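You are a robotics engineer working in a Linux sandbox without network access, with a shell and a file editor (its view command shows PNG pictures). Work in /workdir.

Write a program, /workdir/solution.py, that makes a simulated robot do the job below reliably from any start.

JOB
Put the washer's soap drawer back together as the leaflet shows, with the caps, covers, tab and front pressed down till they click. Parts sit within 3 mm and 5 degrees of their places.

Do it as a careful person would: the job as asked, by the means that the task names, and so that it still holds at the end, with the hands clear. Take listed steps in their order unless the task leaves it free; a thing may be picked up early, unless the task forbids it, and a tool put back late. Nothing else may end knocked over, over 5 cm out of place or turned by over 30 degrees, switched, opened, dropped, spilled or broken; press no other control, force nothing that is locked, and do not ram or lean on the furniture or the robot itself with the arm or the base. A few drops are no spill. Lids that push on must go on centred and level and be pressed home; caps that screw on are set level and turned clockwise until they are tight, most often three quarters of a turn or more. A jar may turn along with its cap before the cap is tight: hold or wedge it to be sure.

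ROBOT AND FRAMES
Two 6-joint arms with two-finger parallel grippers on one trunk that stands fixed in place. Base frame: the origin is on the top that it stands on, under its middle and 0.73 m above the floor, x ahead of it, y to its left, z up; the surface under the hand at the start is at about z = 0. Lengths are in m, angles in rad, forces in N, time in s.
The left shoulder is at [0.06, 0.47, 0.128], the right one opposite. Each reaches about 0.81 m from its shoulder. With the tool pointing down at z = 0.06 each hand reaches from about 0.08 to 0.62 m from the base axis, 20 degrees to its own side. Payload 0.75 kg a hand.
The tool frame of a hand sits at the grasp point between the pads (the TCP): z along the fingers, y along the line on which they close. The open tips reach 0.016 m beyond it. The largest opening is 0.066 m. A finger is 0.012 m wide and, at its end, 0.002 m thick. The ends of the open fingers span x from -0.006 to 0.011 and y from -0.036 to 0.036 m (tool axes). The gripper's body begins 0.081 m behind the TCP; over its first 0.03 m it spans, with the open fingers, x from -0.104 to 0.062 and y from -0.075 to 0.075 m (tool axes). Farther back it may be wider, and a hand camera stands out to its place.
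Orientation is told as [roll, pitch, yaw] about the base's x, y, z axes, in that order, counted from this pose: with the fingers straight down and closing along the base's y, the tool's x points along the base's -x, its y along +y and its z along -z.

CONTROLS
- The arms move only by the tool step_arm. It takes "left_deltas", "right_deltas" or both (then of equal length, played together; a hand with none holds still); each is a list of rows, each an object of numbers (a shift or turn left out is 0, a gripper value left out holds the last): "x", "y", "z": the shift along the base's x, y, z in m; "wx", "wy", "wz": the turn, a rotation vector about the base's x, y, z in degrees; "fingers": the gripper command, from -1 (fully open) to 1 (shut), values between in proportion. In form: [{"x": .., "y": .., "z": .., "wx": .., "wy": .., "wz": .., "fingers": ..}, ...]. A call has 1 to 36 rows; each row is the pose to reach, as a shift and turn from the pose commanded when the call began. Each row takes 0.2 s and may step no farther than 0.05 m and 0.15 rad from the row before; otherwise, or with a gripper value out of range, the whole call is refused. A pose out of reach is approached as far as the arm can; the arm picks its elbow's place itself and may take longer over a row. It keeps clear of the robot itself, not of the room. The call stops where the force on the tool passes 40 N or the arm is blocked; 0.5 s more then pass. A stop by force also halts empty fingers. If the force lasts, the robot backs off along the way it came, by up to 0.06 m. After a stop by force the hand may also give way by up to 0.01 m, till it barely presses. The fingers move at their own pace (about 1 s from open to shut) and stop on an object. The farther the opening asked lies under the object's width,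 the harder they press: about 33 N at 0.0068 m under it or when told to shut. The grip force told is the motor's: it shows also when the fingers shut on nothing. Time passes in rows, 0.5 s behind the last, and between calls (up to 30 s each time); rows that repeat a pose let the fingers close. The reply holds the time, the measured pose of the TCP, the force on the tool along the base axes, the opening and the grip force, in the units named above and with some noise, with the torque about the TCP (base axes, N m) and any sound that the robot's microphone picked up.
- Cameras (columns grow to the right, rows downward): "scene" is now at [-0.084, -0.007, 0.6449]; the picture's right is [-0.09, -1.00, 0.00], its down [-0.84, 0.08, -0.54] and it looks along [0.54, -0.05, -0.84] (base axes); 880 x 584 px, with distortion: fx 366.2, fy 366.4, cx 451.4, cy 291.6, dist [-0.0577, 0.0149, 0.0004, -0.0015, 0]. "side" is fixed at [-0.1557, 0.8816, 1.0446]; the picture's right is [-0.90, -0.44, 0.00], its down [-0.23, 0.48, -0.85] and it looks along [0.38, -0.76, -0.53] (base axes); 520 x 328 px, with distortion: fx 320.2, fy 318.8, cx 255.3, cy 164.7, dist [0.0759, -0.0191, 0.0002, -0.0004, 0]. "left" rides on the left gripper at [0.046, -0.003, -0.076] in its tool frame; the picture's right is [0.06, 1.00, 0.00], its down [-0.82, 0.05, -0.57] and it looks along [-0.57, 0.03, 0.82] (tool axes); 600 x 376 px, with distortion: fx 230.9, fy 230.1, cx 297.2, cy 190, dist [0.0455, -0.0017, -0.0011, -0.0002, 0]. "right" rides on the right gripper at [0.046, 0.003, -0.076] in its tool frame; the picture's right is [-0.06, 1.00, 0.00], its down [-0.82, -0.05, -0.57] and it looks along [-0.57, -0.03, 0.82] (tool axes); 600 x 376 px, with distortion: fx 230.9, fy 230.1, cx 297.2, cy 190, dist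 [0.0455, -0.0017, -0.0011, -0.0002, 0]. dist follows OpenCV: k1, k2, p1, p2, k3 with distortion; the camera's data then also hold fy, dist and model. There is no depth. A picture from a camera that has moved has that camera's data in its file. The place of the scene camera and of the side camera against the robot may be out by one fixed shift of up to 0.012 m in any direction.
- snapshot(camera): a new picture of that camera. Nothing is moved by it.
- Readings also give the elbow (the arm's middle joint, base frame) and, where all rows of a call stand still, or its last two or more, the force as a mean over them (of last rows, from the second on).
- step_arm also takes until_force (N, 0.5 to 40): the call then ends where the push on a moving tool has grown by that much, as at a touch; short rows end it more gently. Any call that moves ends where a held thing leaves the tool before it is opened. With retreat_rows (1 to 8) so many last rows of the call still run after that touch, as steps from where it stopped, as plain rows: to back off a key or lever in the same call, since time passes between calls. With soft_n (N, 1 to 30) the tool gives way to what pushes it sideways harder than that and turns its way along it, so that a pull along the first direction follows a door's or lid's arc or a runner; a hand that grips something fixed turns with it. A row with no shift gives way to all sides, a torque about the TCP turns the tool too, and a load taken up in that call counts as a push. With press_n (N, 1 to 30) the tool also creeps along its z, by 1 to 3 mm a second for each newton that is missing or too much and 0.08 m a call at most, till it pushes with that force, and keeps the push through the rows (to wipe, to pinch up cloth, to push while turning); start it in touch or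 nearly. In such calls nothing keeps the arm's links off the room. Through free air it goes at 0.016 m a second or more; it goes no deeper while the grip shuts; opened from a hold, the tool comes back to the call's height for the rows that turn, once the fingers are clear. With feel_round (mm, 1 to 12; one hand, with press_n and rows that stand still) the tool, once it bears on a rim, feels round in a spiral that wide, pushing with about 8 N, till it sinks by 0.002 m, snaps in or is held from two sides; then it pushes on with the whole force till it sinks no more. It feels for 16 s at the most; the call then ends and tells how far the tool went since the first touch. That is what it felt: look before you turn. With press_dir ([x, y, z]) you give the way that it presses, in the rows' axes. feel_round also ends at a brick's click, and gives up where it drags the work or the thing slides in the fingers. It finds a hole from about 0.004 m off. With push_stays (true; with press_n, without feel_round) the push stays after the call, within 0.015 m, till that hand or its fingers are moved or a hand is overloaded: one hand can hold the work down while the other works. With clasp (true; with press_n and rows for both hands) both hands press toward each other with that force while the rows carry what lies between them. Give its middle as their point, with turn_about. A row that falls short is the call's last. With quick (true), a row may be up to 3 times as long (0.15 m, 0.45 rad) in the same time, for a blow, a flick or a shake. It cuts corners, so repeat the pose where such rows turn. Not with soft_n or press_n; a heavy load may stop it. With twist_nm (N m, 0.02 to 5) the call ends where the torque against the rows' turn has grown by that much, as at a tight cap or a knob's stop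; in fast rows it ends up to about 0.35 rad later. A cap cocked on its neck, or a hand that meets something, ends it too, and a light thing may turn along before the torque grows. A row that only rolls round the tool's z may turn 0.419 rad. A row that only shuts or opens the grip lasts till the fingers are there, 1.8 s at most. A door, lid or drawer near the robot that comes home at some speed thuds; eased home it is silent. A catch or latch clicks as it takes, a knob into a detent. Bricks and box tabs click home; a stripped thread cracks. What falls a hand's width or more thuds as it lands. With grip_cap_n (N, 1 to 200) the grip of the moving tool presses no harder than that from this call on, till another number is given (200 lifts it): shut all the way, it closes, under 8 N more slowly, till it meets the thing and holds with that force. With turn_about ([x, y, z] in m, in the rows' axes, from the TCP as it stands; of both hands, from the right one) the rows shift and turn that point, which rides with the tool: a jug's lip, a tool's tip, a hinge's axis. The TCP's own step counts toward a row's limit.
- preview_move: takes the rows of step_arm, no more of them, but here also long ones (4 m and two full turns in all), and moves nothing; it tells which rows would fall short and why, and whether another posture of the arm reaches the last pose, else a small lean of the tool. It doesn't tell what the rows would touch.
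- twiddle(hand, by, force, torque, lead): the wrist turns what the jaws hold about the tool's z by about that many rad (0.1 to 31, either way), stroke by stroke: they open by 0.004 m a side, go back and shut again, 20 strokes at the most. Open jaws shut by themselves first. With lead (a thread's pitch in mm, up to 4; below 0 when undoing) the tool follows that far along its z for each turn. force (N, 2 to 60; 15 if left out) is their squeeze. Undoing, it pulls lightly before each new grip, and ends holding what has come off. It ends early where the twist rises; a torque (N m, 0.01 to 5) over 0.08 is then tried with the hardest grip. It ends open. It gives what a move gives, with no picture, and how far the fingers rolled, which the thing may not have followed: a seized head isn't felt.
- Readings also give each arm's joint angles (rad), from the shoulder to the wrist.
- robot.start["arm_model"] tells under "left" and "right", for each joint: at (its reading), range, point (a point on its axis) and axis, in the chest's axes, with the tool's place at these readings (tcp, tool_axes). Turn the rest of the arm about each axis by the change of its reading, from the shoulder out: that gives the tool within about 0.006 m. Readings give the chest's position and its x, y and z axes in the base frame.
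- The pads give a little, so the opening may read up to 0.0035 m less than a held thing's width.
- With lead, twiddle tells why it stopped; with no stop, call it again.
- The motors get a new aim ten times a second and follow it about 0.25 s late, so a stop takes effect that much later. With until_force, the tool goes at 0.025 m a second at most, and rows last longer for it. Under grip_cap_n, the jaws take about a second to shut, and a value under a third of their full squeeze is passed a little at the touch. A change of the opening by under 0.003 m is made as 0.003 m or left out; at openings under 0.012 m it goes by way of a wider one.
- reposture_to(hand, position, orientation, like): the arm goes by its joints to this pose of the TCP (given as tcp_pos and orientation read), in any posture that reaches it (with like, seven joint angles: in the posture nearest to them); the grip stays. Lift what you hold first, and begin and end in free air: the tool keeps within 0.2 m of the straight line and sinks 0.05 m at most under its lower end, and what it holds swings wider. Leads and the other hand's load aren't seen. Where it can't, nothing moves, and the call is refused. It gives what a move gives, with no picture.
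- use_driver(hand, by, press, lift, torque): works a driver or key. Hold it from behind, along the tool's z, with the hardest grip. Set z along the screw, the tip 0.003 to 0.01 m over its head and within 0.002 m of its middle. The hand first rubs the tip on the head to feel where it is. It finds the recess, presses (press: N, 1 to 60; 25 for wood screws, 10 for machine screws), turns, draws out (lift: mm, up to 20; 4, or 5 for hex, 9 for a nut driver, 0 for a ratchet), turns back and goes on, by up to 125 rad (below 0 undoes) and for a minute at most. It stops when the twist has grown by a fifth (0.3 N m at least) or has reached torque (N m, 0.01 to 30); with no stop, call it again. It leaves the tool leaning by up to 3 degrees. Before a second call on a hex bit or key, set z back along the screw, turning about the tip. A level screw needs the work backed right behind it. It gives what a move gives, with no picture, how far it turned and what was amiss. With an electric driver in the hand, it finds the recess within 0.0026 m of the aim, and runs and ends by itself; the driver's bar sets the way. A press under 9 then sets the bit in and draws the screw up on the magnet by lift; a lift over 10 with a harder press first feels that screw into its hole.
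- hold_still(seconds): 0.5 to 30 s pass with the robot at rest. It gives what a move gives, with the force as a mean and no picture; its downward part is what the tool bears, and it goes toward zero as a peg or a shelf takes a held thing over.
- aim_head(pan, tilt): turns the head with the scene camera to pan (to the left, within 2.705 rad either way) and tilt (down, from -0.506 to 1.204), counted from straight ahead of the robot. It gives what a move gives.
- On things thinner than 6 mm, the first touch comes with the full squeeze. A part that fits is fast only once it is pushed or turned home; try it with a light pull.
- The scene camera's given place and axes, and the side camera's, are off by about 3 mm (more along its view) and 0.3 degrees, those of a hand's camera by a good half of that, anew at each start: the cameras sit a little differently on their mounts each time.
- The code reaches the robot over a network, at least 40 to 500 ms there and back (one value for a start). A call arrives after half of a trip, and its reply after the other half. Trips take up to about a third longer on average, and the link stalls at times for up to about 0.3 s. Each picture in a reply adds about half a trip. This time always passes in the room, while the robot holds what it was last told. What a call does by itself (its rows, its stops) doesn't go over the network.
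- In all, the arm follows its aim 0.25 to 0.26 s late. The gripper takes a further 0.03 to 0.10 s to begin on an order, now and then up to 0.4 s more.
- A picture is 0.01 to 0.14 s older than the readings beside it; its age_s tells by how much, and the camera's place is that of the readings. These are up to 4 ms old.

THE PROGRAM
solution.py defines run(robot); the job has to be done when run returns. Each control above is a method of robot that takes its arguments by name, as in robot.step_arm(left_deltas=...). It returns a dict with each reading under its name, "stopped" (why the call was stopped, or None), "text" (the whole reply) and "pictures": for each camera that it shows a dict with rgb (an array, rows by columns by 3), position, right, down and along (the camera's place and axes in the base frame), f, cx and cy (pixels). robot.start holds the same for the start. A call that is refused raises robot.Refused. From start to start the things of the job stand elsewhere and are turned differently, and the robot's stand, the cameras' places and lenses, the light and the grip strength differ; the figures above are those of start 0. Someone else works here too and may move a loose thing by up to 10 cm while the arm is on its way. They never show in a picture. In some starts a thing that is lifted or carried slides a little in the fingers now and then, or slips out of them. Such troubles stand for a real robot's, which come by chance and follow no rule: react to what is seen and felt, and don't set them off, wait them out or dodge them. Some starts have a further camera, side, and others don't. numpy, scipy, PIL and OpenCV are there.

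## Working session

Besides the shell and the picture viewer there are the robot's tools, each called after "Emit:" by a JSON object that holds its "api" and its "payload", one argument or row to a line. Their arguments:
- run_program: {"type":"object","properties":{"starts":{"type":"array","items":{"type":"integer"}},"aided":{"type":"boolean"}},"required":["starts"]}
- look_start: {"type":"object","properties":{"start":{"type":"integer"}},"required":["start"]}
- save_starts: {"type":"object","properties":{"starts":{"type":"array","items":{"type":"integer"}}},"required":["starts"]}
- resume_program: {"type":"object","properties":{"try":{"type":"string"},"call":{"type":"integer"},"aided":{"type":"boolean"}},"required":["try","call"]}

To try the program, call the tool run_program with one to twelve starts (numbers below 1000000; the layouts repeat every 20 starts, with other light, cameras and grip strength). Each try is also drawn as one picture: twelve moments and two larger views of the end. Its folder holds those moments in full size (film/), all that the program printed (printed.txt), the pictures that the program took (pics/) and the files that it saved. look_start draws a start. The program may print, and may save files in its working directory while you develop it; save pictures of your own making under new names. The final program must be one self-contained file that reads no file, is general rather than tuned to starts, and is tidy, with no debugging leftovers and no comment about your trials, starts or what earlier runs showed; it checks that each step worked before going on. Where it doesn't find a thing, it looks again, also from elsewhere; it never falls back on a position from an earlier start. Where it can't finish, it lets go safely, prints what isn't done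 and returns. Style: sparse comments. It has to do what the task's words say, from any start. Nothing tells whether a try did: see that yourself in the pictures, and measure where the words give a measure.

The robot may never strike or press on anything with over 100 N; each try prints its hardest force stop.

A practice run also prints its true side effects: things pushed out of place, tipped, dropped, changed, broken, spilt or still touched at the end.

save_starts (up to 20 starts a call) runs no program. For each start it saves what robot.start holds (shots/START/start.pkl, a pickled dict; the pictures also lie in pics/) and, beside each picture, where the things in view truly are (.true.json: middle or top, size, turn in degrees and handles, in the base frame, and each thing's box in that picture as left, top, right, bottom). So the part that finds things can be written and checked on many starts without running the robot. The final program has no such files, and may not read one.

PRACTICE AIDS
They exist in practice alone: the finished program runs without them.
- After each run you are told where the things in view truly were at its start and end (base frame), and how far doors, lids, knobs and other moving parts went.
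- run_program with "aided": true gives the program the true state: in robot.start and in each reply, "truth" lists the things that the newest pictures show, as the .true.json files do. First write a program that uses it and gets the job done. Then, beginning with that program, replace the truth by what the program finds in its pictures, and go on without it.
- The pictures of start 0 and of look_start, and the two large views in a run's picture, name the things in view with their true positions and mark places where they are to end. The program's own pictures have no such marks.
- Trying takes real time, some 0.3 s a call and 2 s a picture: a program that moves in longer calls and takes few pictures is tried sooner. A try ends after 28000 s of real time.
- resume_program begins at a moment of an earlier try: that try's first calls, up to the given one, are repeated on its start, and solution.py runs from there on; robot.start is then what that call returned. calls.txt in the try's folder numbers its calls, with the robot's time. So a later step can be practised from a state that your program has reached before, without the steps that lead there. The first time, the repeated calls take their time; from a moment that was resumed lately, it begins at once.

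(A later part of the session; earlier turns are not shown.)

Emit:
{"api": "run_program", "payload": {
  "starts": [2],
  "aided": true
}}

```text
start 2: the program ran to its end; ended at 34 s after 23 calls; force stops 0; side effects: none; picture: runs/002_start2/film.png
truly, at the start (base frame, m): soap drawer tub middle [0.375, -0.065, 0.029], turned -90.0 degrees; flow gate middle [0.393, -0.38, 0.044], turned -90.0 degrees; flow gate middle [0.346, -0.38, 0.044], turned -90.0 degrees; liquid soap cup middle [0.325, -0.265, 0.045], turned -90.0 degrees; long siphon cap middle [0.292, 0.245, 0.029], turned -90.0 degrees; bleach cover middle [0.405, 0.233, 0.021], turned -90.0 degrees; long siphon cap middle [0.292, 0.185, 0.029], turned -90.0 degrees; softener cover middle [0.405, 0.137, 0.021], turned -90.0 degrees; short siphon cap middle [0.292, 0.125, 0.026], turned -90.0 degrees; release tab middle [0.288, -0.38, 0.024], turned -90.0 degrees; drawer front panel middle [0.454, -0.325, 0.049], turned -90.0 degrees; small drying mat middle [0.37, 0.185, 0.004], turned -90.0 degrees; ribbed drying mat middle [0.37, -0.325, 0.012], turned -90.0 degrees; soap drawer leaflet middle [0.619, -0.005, 0.133], turned -94.0 degrees
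truly, at the end (base frame, m): soap drawer tub middle [0.375, -0.065, 0.029], turned -90.0 degrees; flow gate middle [0.393, -0.38, 0.044], turned -90.0 degrees; flow gate middle [0.346, -0.38, 0.044], turned -90.0 degrees; liquid soap cup middle [0.325, -0.265, 0.045], turned -90.0 degrees; long siphon cap middle [0.292, 0.245, 0.029], turned -90.0 degrees; bleach cover middle [0.405, 0.233, 0.021], turned -90.0 degrees; long siphon cap middle [0.292, 0.185, 0.029], turned -90.0 degrees; softener cover middle [0.405, 0.137, 0.021], turned -90.0 degrees; short siphon cap middle [0.292, 0.125, 0.026], turned -90.0 degrees; release tab middle [0.288, -0.38, 0.024], turned -90.0 degrees; drawer front panel middle [0.454, -0.325, 0.049], turned -90.0 degrees; ribbed drying mat middle [0.37, -0.325, 0.012], turned -90.0 degrees; small drying mat middle [0.37, 0.185, 0.004], turned -90.0 degrees; soap drawer leaflet middle [0.619, -0.005, 0.133], turned -94.0 degrees
 0.434]
right_tcp_pos: [0.3774, -0.0817, 0.0968]
right_orientation: [0.0, 0.003, -0.005]
right_contact_force: [-2.8, -3.8, 0.2]
right_mean force: [-2.4, -2.98, -0.59]
right_ft_torque: [0.02, -0.03, -0.04]
right_gripper_width: 0.0661
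right_gripper_force: 0.0
right_joint angles: [0.885, 0.55, 0.0, 1.21, 0.003, 1.384, 0.888]
right_elbow: [0.1909, -0.3102, 0.3531]
right joints allow a turn about the tool's z of: [2.094, -3.84]
chest position: [-0.0001, 0.0, 0.128]
chest axes: [[1.0, 0.0, 0.0], [0.0, 1.0, 0.0], [0.0, 0.0, 1.0]]
head pan, tilt: [-0.255, 1.07]
wall 1.773798942565918 []
CMD right [ 0.44  -0.065  0.1  ] [0, 0, 0]
t: 29.8
left_tcp_pos: [0.2995, 0.2967, 0.2518]
left_orientation: [-0.005, 0.002, 0.0]
left_contact_force: [0.5, -1.3, 0.6]
left_mean force: [1.01, -0.52, 0.24]
left_ft_torque: [-0.01, -0.04, 0.07]
left_gripper_width: 0.0661
left_gripper_force: 0.1
left_joint angles: [0.621, -0.209, 0.0, 1.721, 0.007, 1.63, 0.621]
left_elbow: [0.0569, 0.472, 0.434]
right_tcp_pos: [0.4367, -0.0797, 0.0967]
right_orientation: [0.0, 0.005, -0.004]
right_contact_force: [-5.0, -4.3, -0.8]
right_mean force: [-3.78, -3.1, -0.72]
right_ft_torque: [0.01, -0.02, -0.04]
right_gripper_width: 0.0661
right_gripper_force: 0.1
right_joint angles: [0.801, 0.726, 0.0, 0.901, 0.005, 1.52, 0.805]
right_elbow: [0.229, -0.2952, 0.313]
right joints allow a turn about the tool's z of: [2.269, -3.84]
chest position: [-0.0001, 0.0, 0.128]
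chest axes: [[1.0, 0.0, 0.0], [0.0, 1.0, 0.0], [0.0, 0.0, 1.0]]
head pan, tilt: [-0.255, 1.07]
wall 2.9718189239501953 []
CMD right [ 0.32 -0.32  0.15] [0, 0, 0]
t: 33.6
left_tcp_pos: [0.2994, 0.2968, 0.2519]
left_orientation: [-0.005, 0.002, 0.0]
left_contact_force: [0.6, -1.3, 0.7]
left_mean force: [0.84, -0.5, 0.06]
left_ft_torque: [-0.01, -0.02, 0.05]
left_gripper_width: 0.0661
left_gripper_force: 0.0
left_joint angles: [0.621, -0.209, 0.0, 1.721, 0.007, 1.63, 0.621]
left_elbow: [0.0569, 0.472, 0.434]
right_tcp_pos: [0.321, -0.3327, 0.1519]
right_orientation: [0.009, 0.005, -0.002]
right_contact_force: [2.5, 2.2, 0.1]
right_mean force: [1.91, 1.13, 0.05]
right_ft_torque: [-0.01, -0.07, -0.04]
right_gripper_width: 0.0661
right_gripper_force: 0.0
right_joint angles: [0.476, -0.175, 0.0, 2.023, 0.012, 1.295, 0.473]
right_elbow: [0.0661, -0.467, 0.4341]
right joints allow a turn about the tool's z of: [2.443, -3.491]
chest position: [-0.0001, 0.0, 0.128]
chest axes: [[1.0, 0.0, 0.0], [0.0, 1.0, 0.0], [0.0, 0.0, 1.0]]
head pan, tilt: [-0.255, 1.07]
```

```bash
cd /workdir; ls -R runs/002_start2 | head -80; cat runs/002_start2/calls.txt; head -c 5000 runs/002_start2/printed.txt; grep -E "CMD|right_tcp_pos|right_ori|wall" runs/002_start2/printed.txt
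```

```text
runs/002_start2:
calls.txt
film
film.png
log.pkl
pics
printed.txt
solution.py

runs/002_start2/film:
00_0s.png
01_5s.png
02_5s.png
03_6s.png
04_11s.png
05_17s.png
06_17s.png
07_22s.png
08_27s.png
09_34s.png
10_34s.png
11_34s.png

runs/002_start2/pics:
000_left.json
000_left.png
000_right.json
000_right.png
000_scene.json
000_scene.png
000_side.json
000_side.png
004_scene.json
004_scene.png
006_right.json
006_right.png
009_right.json
009_right.png
011_right.json
011_right.png
013_right.json
013_right.png
016_right.json
016_right.png
019_right.json
019_right.png
021_right.json
021_right.png
024_right.json
024_right.png
026_right.json
026_right.png
029_right.json
029_right.png
1 2.5 s step_arm
2 5.2 s step_arm
3 5.6 s snapshot
4 9.1 s step_arm
5 9.4 s snapshot
6 11.5 s step_arm
7 11.8 s snapshot
8 13.5 s step_arm
9 13.9 s snapshot
10 16.4 s step_arm
11 16.8 s snapshot
12 19.5 s step_arm
13 19.8 s snapshot
14 22.1 s step_arm
15 22.5 s snapshot
16 24.7 s step_arm
17 25.1 s snapshot
18 27.4 s step_arm
19 27.8 s snapshot
20 29.8 s step_arm
21 30.2 s snapshot
22 33.6 s step_arm
23 34.0 s snapshot
['Refused', 'start']
[{'name': 'soap drawer tub', 'centre': [0.375, -0.065, 0.029], 'size': [0.184, 0.232, 0.058], 'yaw': -90.0, 'tilt': 0, 'foot_top_z': [0.0, 0.058]}, {'name': 'flow gate', 'centre': [0.393, -0.38, 0.044], 'size': [0.056, 0.012, 0.072], 'yaw': -90.0, 'tilt': 3, 'foot_top_z': [0.008, 0.08]}, {'name': 'flow gate', 'centre': [0.346, -0.38, 0.044], 'size': [0.056, 0.012, 0.072], 'yaw': -90.0, 'tilt': 3, 'foot_top_z': [0.008, 0.08]}, {'name': 'liquid soap cup', 'centre': [0.325, -0.265, 0.045], 'size': [0.056, 0.095, 0.074], 'yaw': -90.0, 'tilt': 0, 'foot_top_z': [0.008, 0.082]}, {'name': 'long siphon cap', 'centre': [0.292, 0.245, 0.029], 'size': [0.02, 0.02,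 0.042], 'yaw': -90.0, 'tilt': 0, 'foot_top_z': [0.008, 0.05]}, {'name': 'bleach cover', 'centre': [0.405, 0.233, 0.021], 'size': [0.059, 0.1, 0.026], 'yaw': -90.0, 'tilt': 0, 'foot_top_z': [0.008, 0.034]}, {'name': 'long siphon cap', 'centre': [0.292, 0.185, 0.029], 'size': [0.02, 0.02, 0.042], 'yaw': -90.0, 'tilt': 0, 'foot_top_z': [0.008, 0.05]}, {'name': 'softener cover', 'centre': [0.405, 0.137, 0.021], 'size': [0.059, 0.13, 0.026], 'yaw': -90.0, 'tilt': 0, 'foot_top_z': [0.008, 0.034]}, {'name': 'short siphon cap', 'centre': [0.292, 0.125, 0.026], 'size': [0.018, 0.018, 0.036], 'yaw': -90.0, 'tilt': 0, 'foot_top_z': [0.008, 0.044]}, {'name': 'release tab', 'centre': [0.288, -0.38, 0.024], 'size': [0.028, 0.042, 0.028], 'yaw': -90.0, 'tilt': 0, 'foot_top_z': [0.01, 0.038]}, {'name': 'drawer front panel', 'centre': [0.454, -0.325, 0.049], 'size': [0.2, 0.025, 0.082], 'yaw': -90.0, 'tilt': 0, 'foot_top_z': [0.008, 0.09]}, {'name': 'small drying mat', 'centre': [0.37, 0.185, 0.004], 'size': [0.2, 0.22, 0.008], 'yaw': -90.0, 'tilt': 0, 'foot_top_z': [0.0, 0.008]}, {'name': 'ribbed drying mat', 'centre': [0.37, -0.325, 0.012], 'size': [0.22, 0.22, 0.024], 'yaw': -90.0, 'tilt': 0, 'foot_top_z': [0.0, 0.024]}, {'name': 'soap drawer leaflet', 'centre': [0.619, -0.005, 0.133], 'size': [0.42, 0.193, 0.265], 'yaw': -94.0, 'tilt': 0, 'foot_top_z': [0.0, 0.265]}]
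wall 2.1175661087036133 []
CMD left [0.3  0.3  0.25] [0, 0, 0]
t: 2.5
left_tcp_pos: [0.3008, 0.2954, 0.252]
left_orientation: [-0.005, 0.002, 0.0]
left_contact_force: [2.9, -1.7, 1.4]
left_mean force: [2.01, -1.68, 1.36]
left_ft_torque: [0.01, -0.02, 0.01]
left_gripper_width: 0.0661
left_gripper_force: 0.1
left_joint angles: [0.623, -0.204, 0.0, 1.716, 0.005, 1.628, 0.623]
left_elbow: [0.0579, 0.4709, 0.4338]
right_tcp_pos: [0.3152, -0.1573, 0.223]
right_orientation: [-0.018, 0.014, 0.007]
right_contact_force: [-0.1, -1.4, -1.0]
right_mean force: [-0.87, -1.13, -0.96]
right_ft_torque: [0.04, 0.02, 0.04]
right_gripper_width: 0.0661
right_gripper_force: 0.1
right_joint angles: [0.887, 0.166, 0.0, 1.375, 0.0, 1.623, 0.878]
right_elbow: [0.129, -0.386, 0.4141]
left joints allow a turn about the tool's z of: [3.665, -2.443]
chest position: [-0.0001, 0.0, 0.128]
chest axes: [[1.0, 0.0, 0.0], [0.0, 1.0, 0.0], [0.0, 0.0, 1.0]]
head pan, tilt: [-0.255, 1.07]
wall 1.9485032558441162 []
CMD right [ 0.3  -0.35  0.25] [0, 0, 0]
t: 5.2
left_tcp_pos: [0.3006, 0.2956, 0.2518]
left_orientation: [-0.005, 0.002, 0.0]
left_contact_force: [1.8, -1.6, 1.3]
left_mean force: [1.66, -1.82, 0.94]
left_ft_torque: [-0.01, -0.05, 0.01]
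left_gripper_width: 0.0661
left_gripper_force: 0.1
left_joint angles: [0.623, -0.204, 0.0, 1.716, 0.005, 1.628, 0.623]
left_elbow: [0.0577, 0.4719, 0.4338]
right_tcp_pos: [0.3019, -0.3486, 0.2512]
right_orientation: [0.005, 0.002, 0.0]
right_contact_force: [1.7, 0.7, 0.8]
right_mean force: [2.09, 1.19, 0.91]
right_ft_torque: [0.0, -0.04, -0.02]
right_gripper_width: 0.0661
right_gripper_force: 0.0
right_joint angles: [0.461, -0.291, 0.0, 1.801, 0.005, 1.63, 0.459]
right_elbow: [0.0341, -0.483, 0.4329]
right joints allow a turn about the tool's z of: [2.443, -3.491]
chest position: [-0.0001, 0.0, 0.128]
chest axes: [[1.0, 0.0, 0.0], [0.0, 1.0, 0.0], [0.0, 0.0, 1.0]]
head pan, tilt: [-0.255, 1.07]
taken dict_keys(['stopped', 'text', 'taken', 'truth', 'pictures'])
wall 2.952794075012207 []
CMD right [ 0.42 -0.08  0.2 ] [0, -25, 0]
t: 9.1
left_tcp_pos: [0.3003, 0.2959, 0.2517]
left_orientation: [-0.005, 0.002, 0.0]
left_contact_force: [1.3, -1.7, 1.1]
left_mean force: [1.45, -1.56, 0.19]
left_ft_torque: [0.0, -0.04, 0.05]
left_gripper_width: 0.0661
left_gripper_force: 0.0
left_joint angles: [0.623, -0.206, 0.0, 1.717, 0.007, 1.628, 0.621]
left_elbow: [0.0577, 0.4719, 0.4338]
right_tcp_pos: [0.4204, -0.0816, 0.1978]
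right_orientation: [-0.004, -0.431, 0.009]
right_contact_force: [-1.6, -2.3, -0.8]
right_mean force: [-1.97, -2.99, -1.05]
right_ft_torque: [-0.02, -0.01, 0.05]
right_gripper_width: 0.0661
right_gripper_force: 0.0
right_joint angles: [0.951, 0.421, 0.0, 1.143, -0.358, 1.332, 0.986]
right_elbow: [0.1631, -0.3261, 0.378]
right joints allow a turn about the tool's z of: [1.92, -4.014]
chest position: [-0.0001, 0.0, 0.128]
chest axes: [[1.0, 0.0, 0.0], [0.0, 1.0, 0.0], [0.0, 0.0, 1.0wall 2.1175661087036133 []
CMD left [0.3  0.3  0.25] [0, 0, 0]
right_tcp_pos: [0.3152, -0.1573, 0.223]
right_orientation: [-0.018, 0.014, 0.007]
wall 1.9485032558441162 []
CMD right [ 0.3  -0.35  0.25] [0, 0, 0]
right_tcp_pos: [0.3019, -0.3486, 0.2512]
right_orientation: [0.005, 0.002, 0.0]
wall 2.952794075012207 []
CMD right [ 0.42 -0.08  0.2 ] [0, -25, 0]
right_tcp_pos: [0.4204, -0.0816, 0.1978]
right_orientation: [-0.004, -0.431, 0.009]
wall 1.6070706844329834 []
CMD right [ 0.48 -0.08  0.16] [0, -25, 0]
right_tcp_pos: [0.477, -0.081, 0.1567]
right_orientation: [-0.003, -0.431, 0.005]
wall 1.535127878189087 []
CMD right [0.48 0.   0.16] [0, -25, 0]
right_tcp_pos: [0.4789, -0.0125, 0.1564]
right_orientation: [0.0, -0.431, 0.003]
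wall 2.1694464683532715 []
CMD right [ 0.48 -0.14  0.16] [0, -25, 0]
right_tcp_pos: [0.4789, -0.1522, 0.1512]
right_orientation: [-0.007, -0.422, 0.005]
wall 2.6086251735687256 []
CMD right [ 0.32  -0.065  0.16 ] [0, 0, 0]
right_tcp_pos: [0.3224, -0.0814, 0.1604]
right_orientation: [-0.002, -0.005, 0.007]
wall 1.8226890563964844 []
CMD right [ 0.36  -0.065  0.14 ] [0, 25, 0]
right_tcp_pos: [0.3604, -0.0806, 0.1397]
right_orientation: [-0.007, 0.434, -0.014]
wall 1.740981101989746 []
CMD right [ 0.28  -0.065  0.1  ] [0, 0, 0]
right_tcp_pos: [0.279, -0.0781, 0.0924]
right_orientation: [-0.009, 0.007, 0.006]
wall 1.624605655670166 []
CMD right [ 0.38  -0.065  0.1  ] [0, 0, 0]
right_tcp_pos: [0.3774, -0.0817, 0.0968]
right_orientation: [0.0, 0.003, -0.005]
wall 1.773798942565918 []
CMD right [ 0.44  -0.065  0.1  ] [0, 0, 0]
right_tcp_pos: [0.4367, -0.0797, 0.0967]
right_orientation: [0.0, 0.005, -0.004]
wall 2.9718189239501953 []
CMD right [ 0.32 -0.32  0.15] [0, 0, 0]
right_tcp_pos: [0.321, -0.3327, 0.1519]
right_orientation: [0.009, 0.005, -0.002]
```

View /workdir/runs/002_start2/film.png

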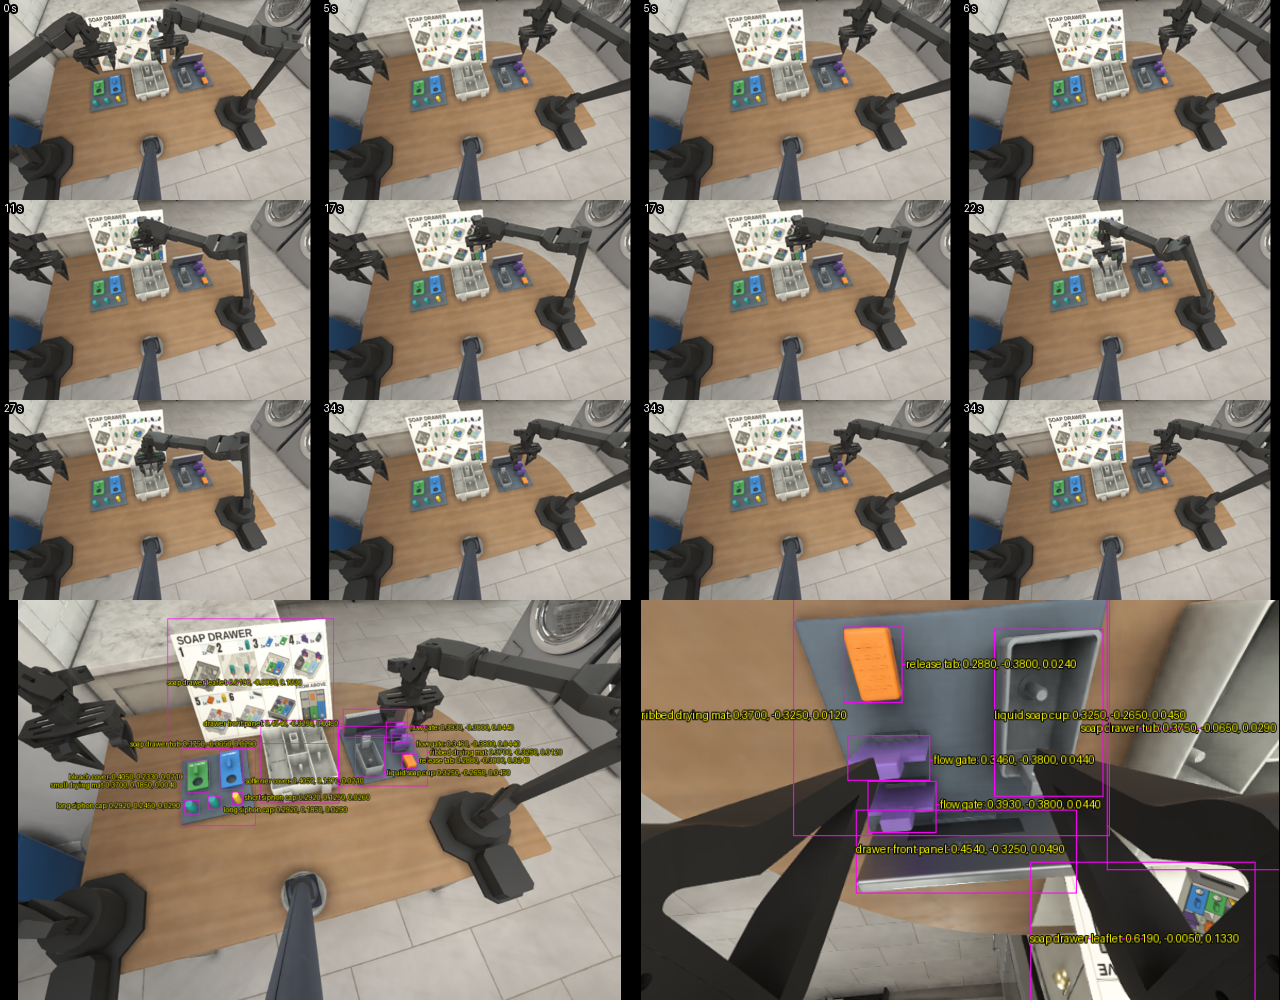

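```bash
cd /workdir; grep -vE "^(left_|right_|chest|head|t:|wall|\[\{)" runs/002_start2/printed.txt | cut -c1-300; python3 -c "
import cv2,numpy as np
ims=[cv2.rotate(cv2.imread(f'runs/002_start2/pics/{n:03d}_right.png'),cv2.ROTATE_180) for n in (6,9,11,13)]
ims=[cv2.resize(i,None,fx=1.5,fy=1.5,interpolation=cv2.INTER_CUBIC) for i in ims]
cv2.imwrite('v/a.png',np.vstack([np.hstack(ims[:2]),np.hstack(ims[2:])]))
ims=[cv2.rotate(cv2.imread(f'runs/002_start2/pics/{n:03d}_right.png'),cv2.ROTATE_180) for n in (16,19,21,24,26,29)]
ims=[cv2.resize(i,None,fx=1.3,fy=1.3,interpolation=cv2.INTER_CUBIC) for i in ims]
cv2.imwrite('v/b.png',np.vstack([np.hstack(ims[:2]),np.hstack(ims[2:4]),np.hstack(ims[4:])]))
"
```

```text
['Refused', 'start']
CMD left [0.3  0.3  0.25] [0, 0, 0]
left joints allow a turn about the tool's z of: [3.665, -2.443]
CMD right [ 0.3  -0.35  0.25] [0, 0, 0]
right joints allow a turn about the tool's z of: [2.443, -3.491]
taken dict_keys(['stopped', 'text', 'taken', 'truth', 'pictures'])
CMD right [ 0.42 -0.08  0.2 ] [0, -25, 0]
right joints allow a turn about the tool's z of: [1.92, -4.014]
CMD right [ 0.48 -0.08  0.16] [0, -25, 0]
right joints allow a turn about the tool's z of: [2.094, -3.84]
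CMD right [0.48 0.   0.16] [0, -25, 0]
right hand out of reach, approached as far as the arm can: row 3 (row 3: the arm is stretched; short by 0.013 m and 0.0 rad)
right joints allow a turn about the tool's z of: [2.094, -3.84]
CMD right [ 0.48 -0.14  0.16] [0, -25, 0]
right joints allow a turn about the tool's z of: [2.094, -3.84]
CMD right [ 0.32  -0.065  0.16 ] [0, 0, 0]
right joints allow a turn about the tool's z of: [1.92, -4.014]
CMD right [ 0.36  -0.065  0.14 ] [0, 25, 0]
right joints allow a turn about the tool's z of: [2.094, -3.84]
CMD right [ 0.28  -0.065  0.1  ] [0, 0, 0]
right joints allow a turn about the tool's z of: [1.92, -4.014]
CMD right [ 0.38  -0.065  0.1  ] [0, 0, 0]
right joints allow a turn about the tool's z of: [2.094, -3.84]
CMD right [ 0.44  -0.065  0.1  ] [0, 0, 0]
right joints allow a turn about the tool's z of: [2.269, -3.84]
CMD right [ 0.32 -0.32  0.15] [0, 0, 0]
right joints allow a turn about the tool's z of: [2.443, -3.491]
```

View /workdir/v/a.png

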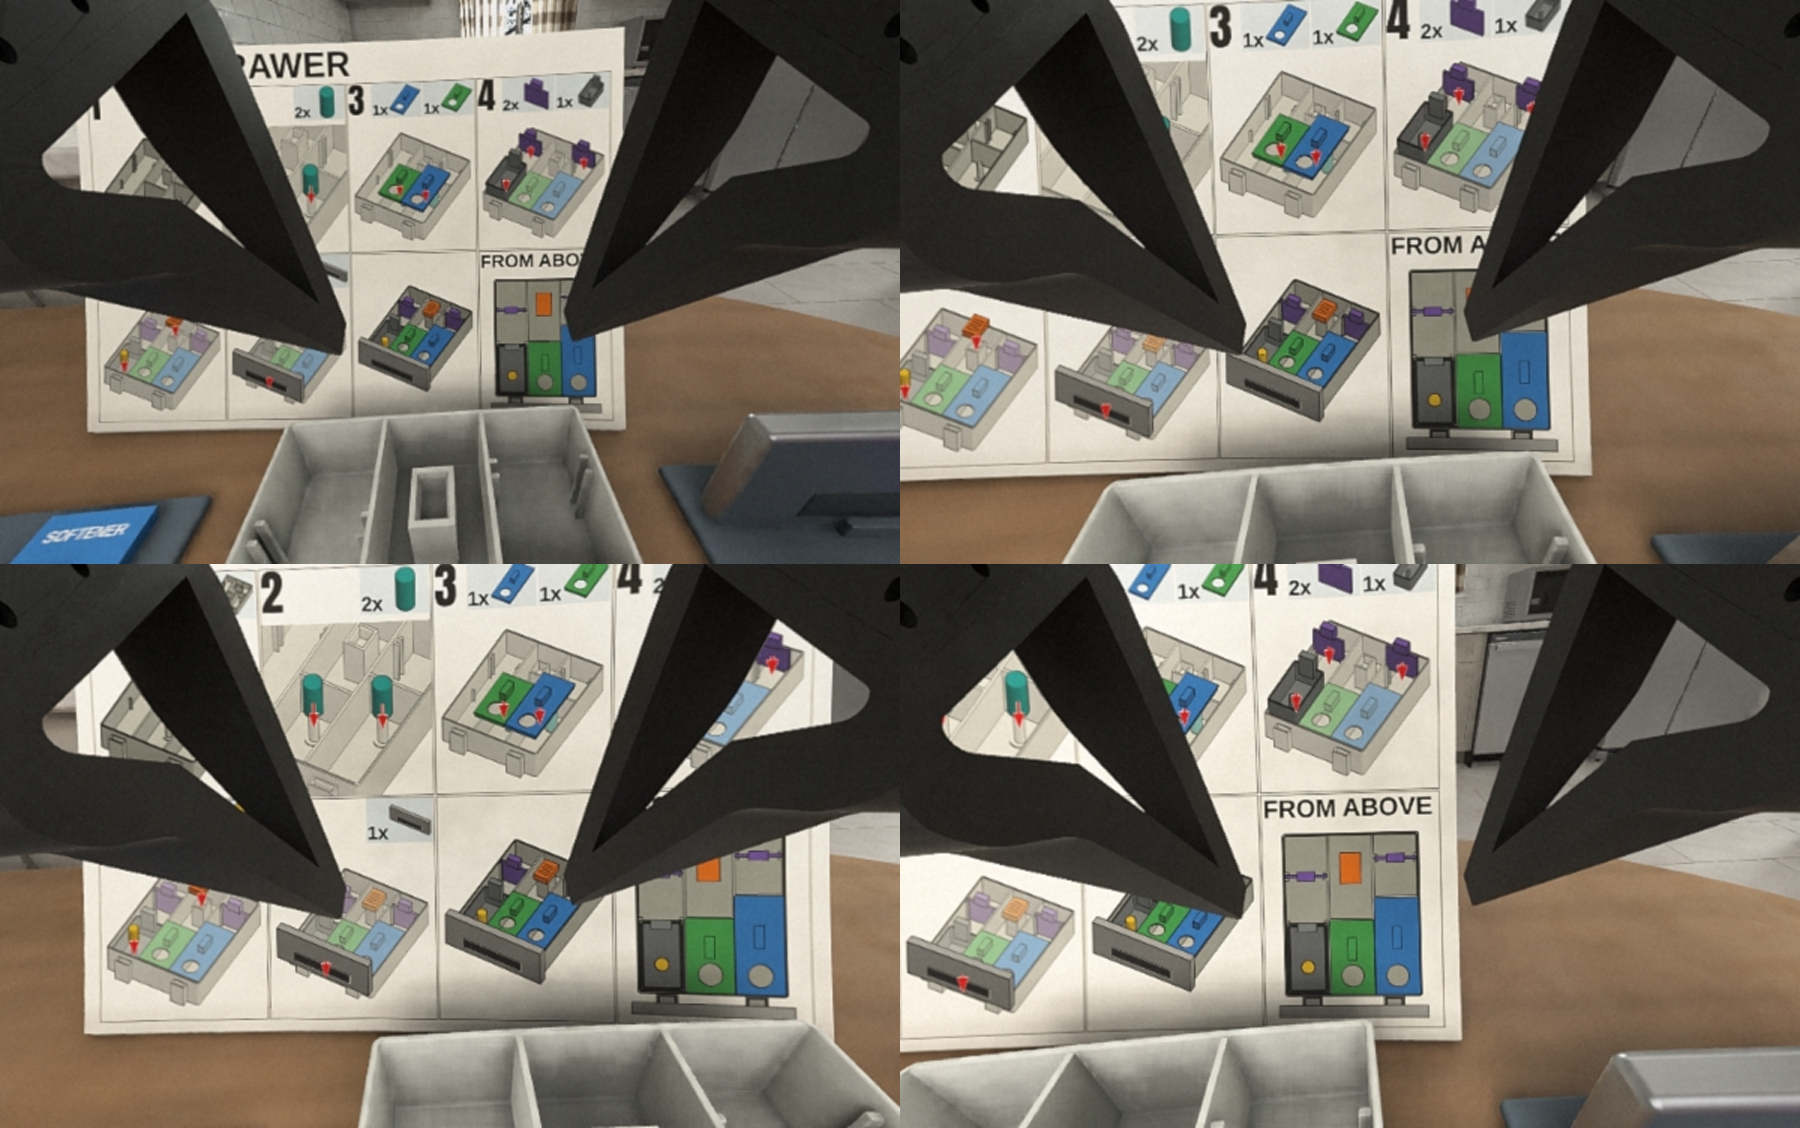

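View /workdir/v/b.png

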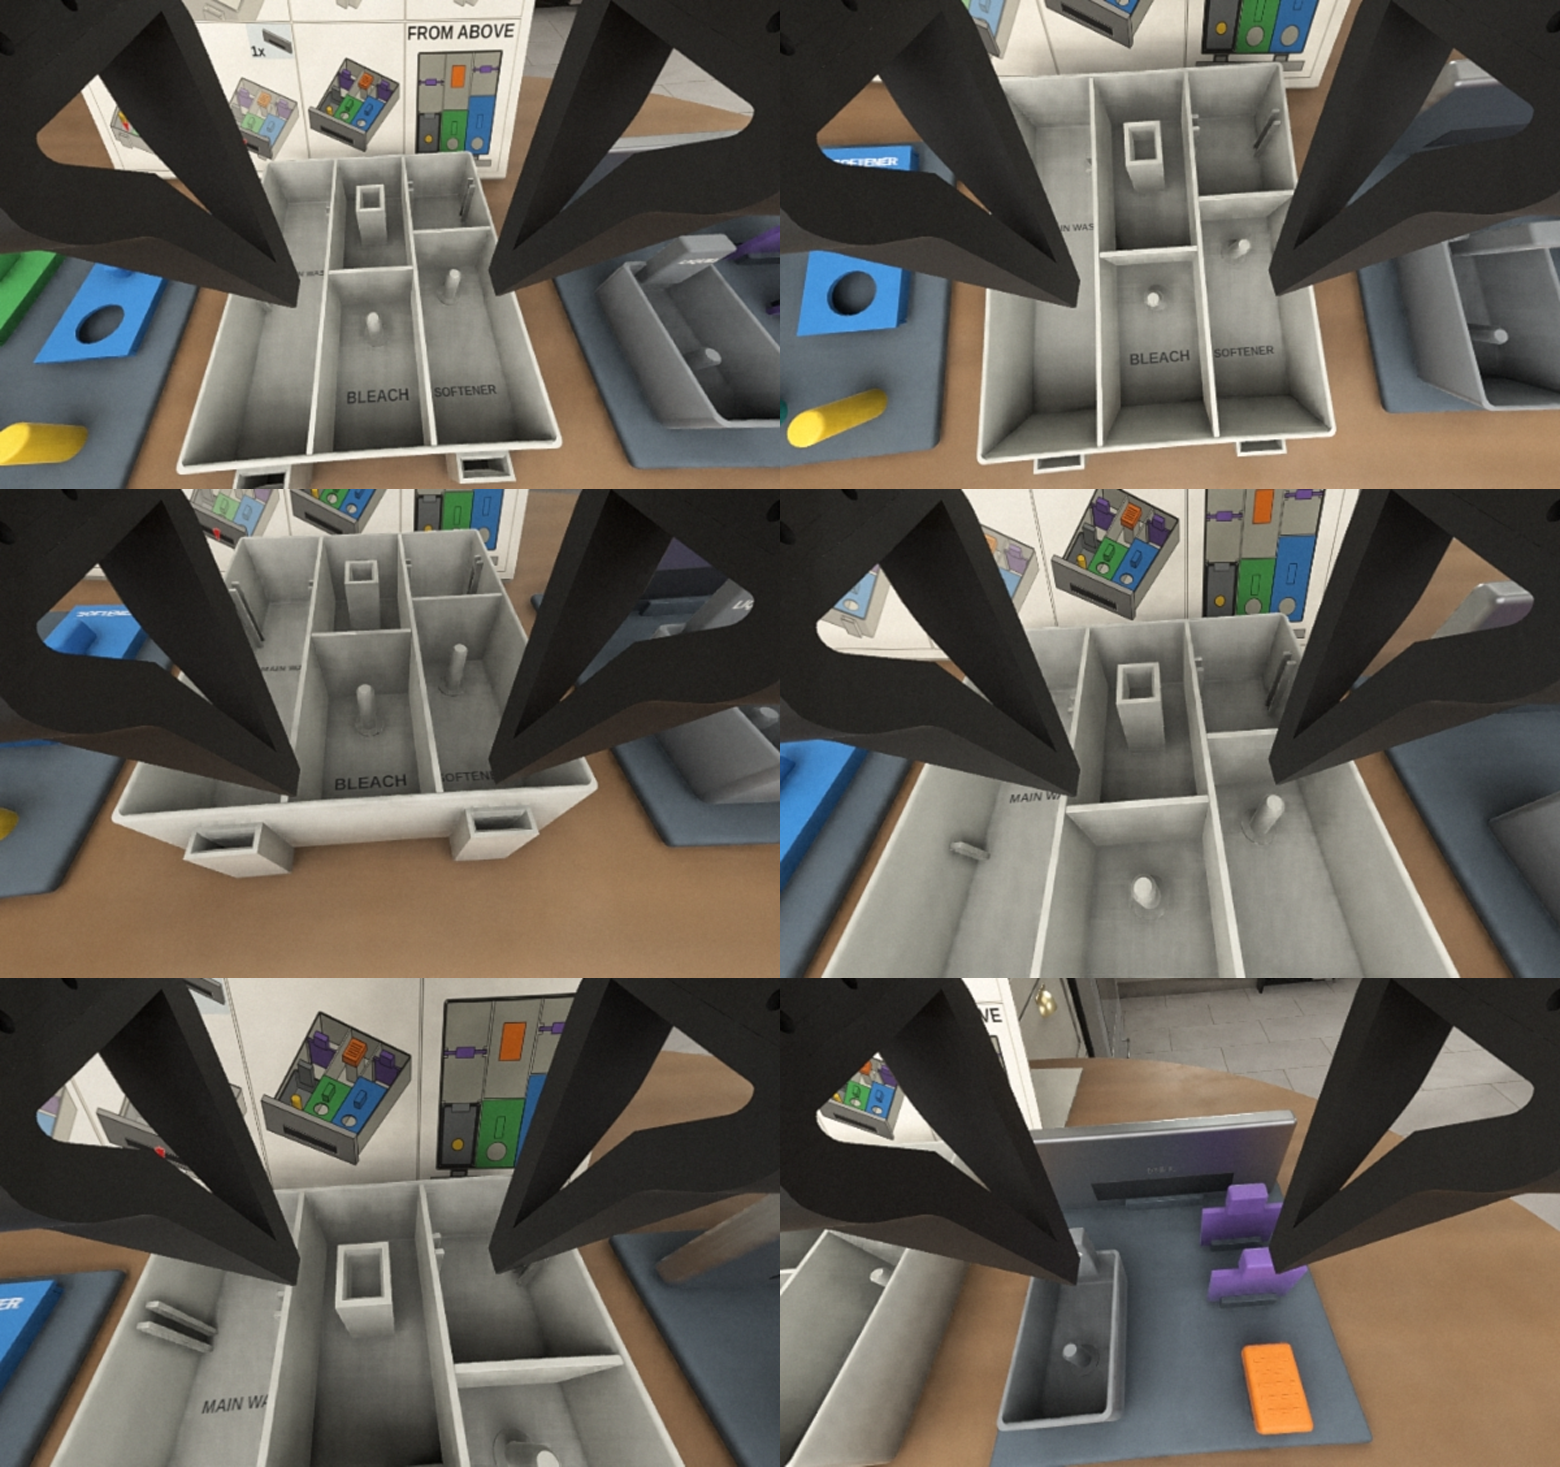

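```bash
cd /workdir
python3 -c "
import pickle,numpy as np,cv2
from scipy.spatial.transform import Rotation as Rot
R0=np.diag([-1.,1,-1])
for s in range(20):
    d=pickle.load(open(f'shots/{s}/start.pkl','rb'))
    o=[]
    for c in ('scene','left','right'):
        p=d['pictures'][c]; g=cv2.cvtColor(p['rgb'],cv2.COLOR_RGB2GRAY).astype(float)
        o.append(f\"{c} {p['rgb'].shape[1]}x{p['rgb'].shape[0]} f{p['f']:.0f} k{p['dist'][0]:.2f} sh{np.percentile(abs(cv2.Laplacian(g,-1)),99):.0f} n{np.median(abs(cv2.Laplacian(g,-1))):.0f}\")
    p=d['pictures']['right']; R=Rot.from_euler('xyz',d['right_orientation']).as_matrix()@R0
    print(s,*o,np.round(R.T@(np.array(p['position'])-d['right_tcp_pos']),3),np.round(R.T@p['along'],2),np.round(d['pictures']['scene']['position'],2),'side' in d['pictures'],d['arm_model']['left']['point'][1],d['chest position'][2],d['right_gripper_width'],p['model'])
"
python3 -c "
import cv2,numpy as np
ims=[cv2.resize(cv2.rotate(cv2.imread(f'/workdir/shots/{s}/pics/000_right.png'),cv2.ROTATE_180),(400,250),interpolation=cv2.INTER_AREA) for s in range(20)]
cv2.imwrite('/workdir/v/a.png',np.vstack([np.hstack(ims[4*i:4*i+4]) for i in range(5)]))"
```

```text
0 scene 880x584 f366 k-0.06 sh59 n5 left 600x376 f231 k0.05 sh63 n5 right 600x376 f231 k0.05 sh79 n3 [ 0.047  0.002 -0.077] [-0.57 -0.03  0.82] [-0.08 -0.01  0.64] True [0.06, 0.47, 0.0] 0.1281 0.0659 radial
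1 scene 880x584 f462 k-0.06 sh70 n2 left 600x376 f231 k0.05 sh128 n5 right 600x376 f231 k0.05 sh82 n5 [ 0.047  0.003 -0.077] [-0.57 -0.03  0.82] [-0.08 -0.    0.65] True [0.06, 0.47, 0.0] 0.1279 0.0659 radial
2 scene 880x584 f376 k-0.06 sh61 n4 left 600x376 f231 k0.05 sh51 n2 right 600x376 f231 k0.05 sh73 n4 [ 0.047  0.003 -0.077] [-0.57 -0.03  0.82] [-0.09 -0.02  0.64] True [0.06, 0.47, 0.0] 0.128 0.0661 radial
3 scene 880x584 f443 k-0.06 sh74 n5 left 600x376 f231 k0.05 sh121 n3 right 600x376 f231 k0.05 sh123 n5 [ 0.047  0.003 -0.077] [-0.57 -0.03  0.82] [-0.08 -0.    0.65] True [0.06, 0.47, 0.0] 0.1281 0.0659 radial
4 scene 880x584 f426 k-0.06 sh65 n3 left 600x376 f231 k0.05 sh29 n2 right 600x376 f231 k0.05 sh57 n3 [ 0.047  0.002 -0.077] [-0.57 -0.03  0.82] [-0.09 -0.02  0.64] True [0.06, 0.47, 0.0] 0.1282 0.0661 radial
5 scene 880x584 f493 k-0.06 sh96 n4 left 600x376 f231 k0.05 sh46 n3 right 600x376 f231 k0.05 sh61 n4 [ 0.047  0.003 -0.077] [-0.57 -0.03  0.82] [-0.08 -0.01  0.65] True [0.06, 0.47, 0.0] 0.1279 0.0661 radial
6 scene 880x584 f394 k-0.06 sh54 n2 left 600x376 f231 k0.05 sh31 n2 right 600x376 f231 k0.05 sh43 n3 [ 0.046  0.002 -0.077] [-0.57 -0.03  0.82] [-0.09  0.    0.64] True [0.06, 0.47, 0.0] 0.1281 0.066 radial
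7 scene 880x584 f440 k-0.06 sh85 n4 left 600x376 f231 k0.05 sh62 n6 right 600x376 f231 k0.05 sh67 n4 [ 0.046  0.002 -0.077] [-0.57 -0.03  0.82] [-0.08 -0.01  0.66] True [0.06, 0.47, 0.0] 0.1281 0.066 radial
8 scene 880x584 f365 k-0.06 sh123 n4 left 600x376 f231 k0.05 sh47 n2 right 600x376 f231 k0.05 sh38 n2 [ 0.046  0.003 -0.077] [-0.57 -0.04  0.82] [-0.08 -0.03  0.66] True [0.06, 0.47, 0.0] 0.1281 0.066 radial
9 scene 880x584 f435 k-0.06 sh112 n5 left 600x376 f231 k0.05 sh62 n4 right 600x376 f231 k0.05 sh47 n3 [ 0.047  0.003 -0.077] [-0.57 -0.03  0.82] [-0.09 -0.01  0.64] True [0.06, 0.47, 0.0] 0.128 0.066 radial
10 scene 880x584 f384 k-0.06 sh85 n4 left 600x376 f231 k0.05 sh69 n5 right 600x376 f231 k0.05 sh45 n2 [ 0.047  0.003 -0.077] [-0.57 -0.03  0.82] [-0.08 -0.01  0.65] True [0.06, 0.47, 0.0] 0.1279 0.0661 radial
11 scene 880x584 f368 k-0.06 sh53 n2 left 600x376 f231 k0.05 sh34 n3 right 600x376 f231 k0.05 sh79 n2 [ 0.047  0.002 -0.077] [-0.57 -0.04  0.82] [-0.08 -0.    0.65] True [0.06, 0.47, 0.0] 0.128 0.0659 radial
12 scene 880x584 f404 k-0.06 sh68 n4 left 600x376 f231 k0.05 sh54 n3 right 600x376 f231 k0.05 sh49 n5 [ 0.046  0.002 -0.077] [-0.57 -0.03  0.82] [-0.08 -0.02  0.66] True [0.06, 0.47, 0.0] 0.128 0.066 radial
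13 scene 880x584 f410 k-0.06 sh54 n5 left 600x376 f231 k0.05 sh66 n6 right 600x376 f231 k0.05 sh51 n4 [ 0.047  0.003 -0.077] [-0.57 -0.04  0.82] [-0.08 -0.    0.65] True [0.06, 0.47, 0.0] 0.1281 0.066 radial
14 scene 880x584 f424 k-0.06 sh56 n4 left 600x376 f231 k0.05 sh58 n3 right 600x376 f231 k0.05 sh32 n5 [ 0.047  0.003 -0.077] [-0.57 -0.03  0.82] [-0.08 -0.    0.65] True [0.06, 0.47, 0.0] 0.128 0.0661 radial
15 scene 880x584 f362 k-0.06 sh58 n3 left 600x376 f231 k0.05 sh97 n2 right 600x376 f231 k0.05 sh111 n4 [ 0.046  0.003 -0.077] [-0.58 -0.04  0.82] [-0.08 -0.01  0.65] True [0.06, 0.47, 0.0] 0.1281 0.066 radial
16 scene 880x584 f431 k-0.06 sh91 n3 left 600x376 f231 k0.05 sh44 n2 right 600x376 f231 k0.05 sh39 n3 [ 0.047  0.003 -0.077] [-0.57 -0.03  0.82] [-0.07  0.    0.66] True [0.06, 0.47, 0.0] 0.1279 0.0659 radial
17 scene 880x584 f393 k-0.06 sh91 n2 left 600x376 f231 k0.05 sh43 n2 right 600x376 f231 k0.05 sh96 n2 [ 0.047  0.002 -0.077] [-0.57 -0.03  0.82] [-0.07 -0.    0.66] True [0.06, 0.47, 0.0] 0.1281 0.066 radial
18 scene 880x584 f436 k-0.06 sh123 n3 left 600x376 f231 k0.05 sh92 n5 right 600x376 f231 k0.05 sh69 n2 [ 0.047  0.002 -0.077] [-0.57 -0.03  0.82] [-0.08 -0.01  0.66] True [0.06, 0.47, 0.0] 0.1279 0.066 radial
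19 scene 880x584 f369 k-0.06 sh87 n5 left 600x376 f231 k0.05 sh90 n3 right 600x376 f231 k0.05 sh65 n2 [ 0.046  0.003 -0.077] [-0.57 -0.04  0.82] [-0.07 -0.01  0.67] True [0.06, 0.47, 0.0] 0.128 0.066 radial
```

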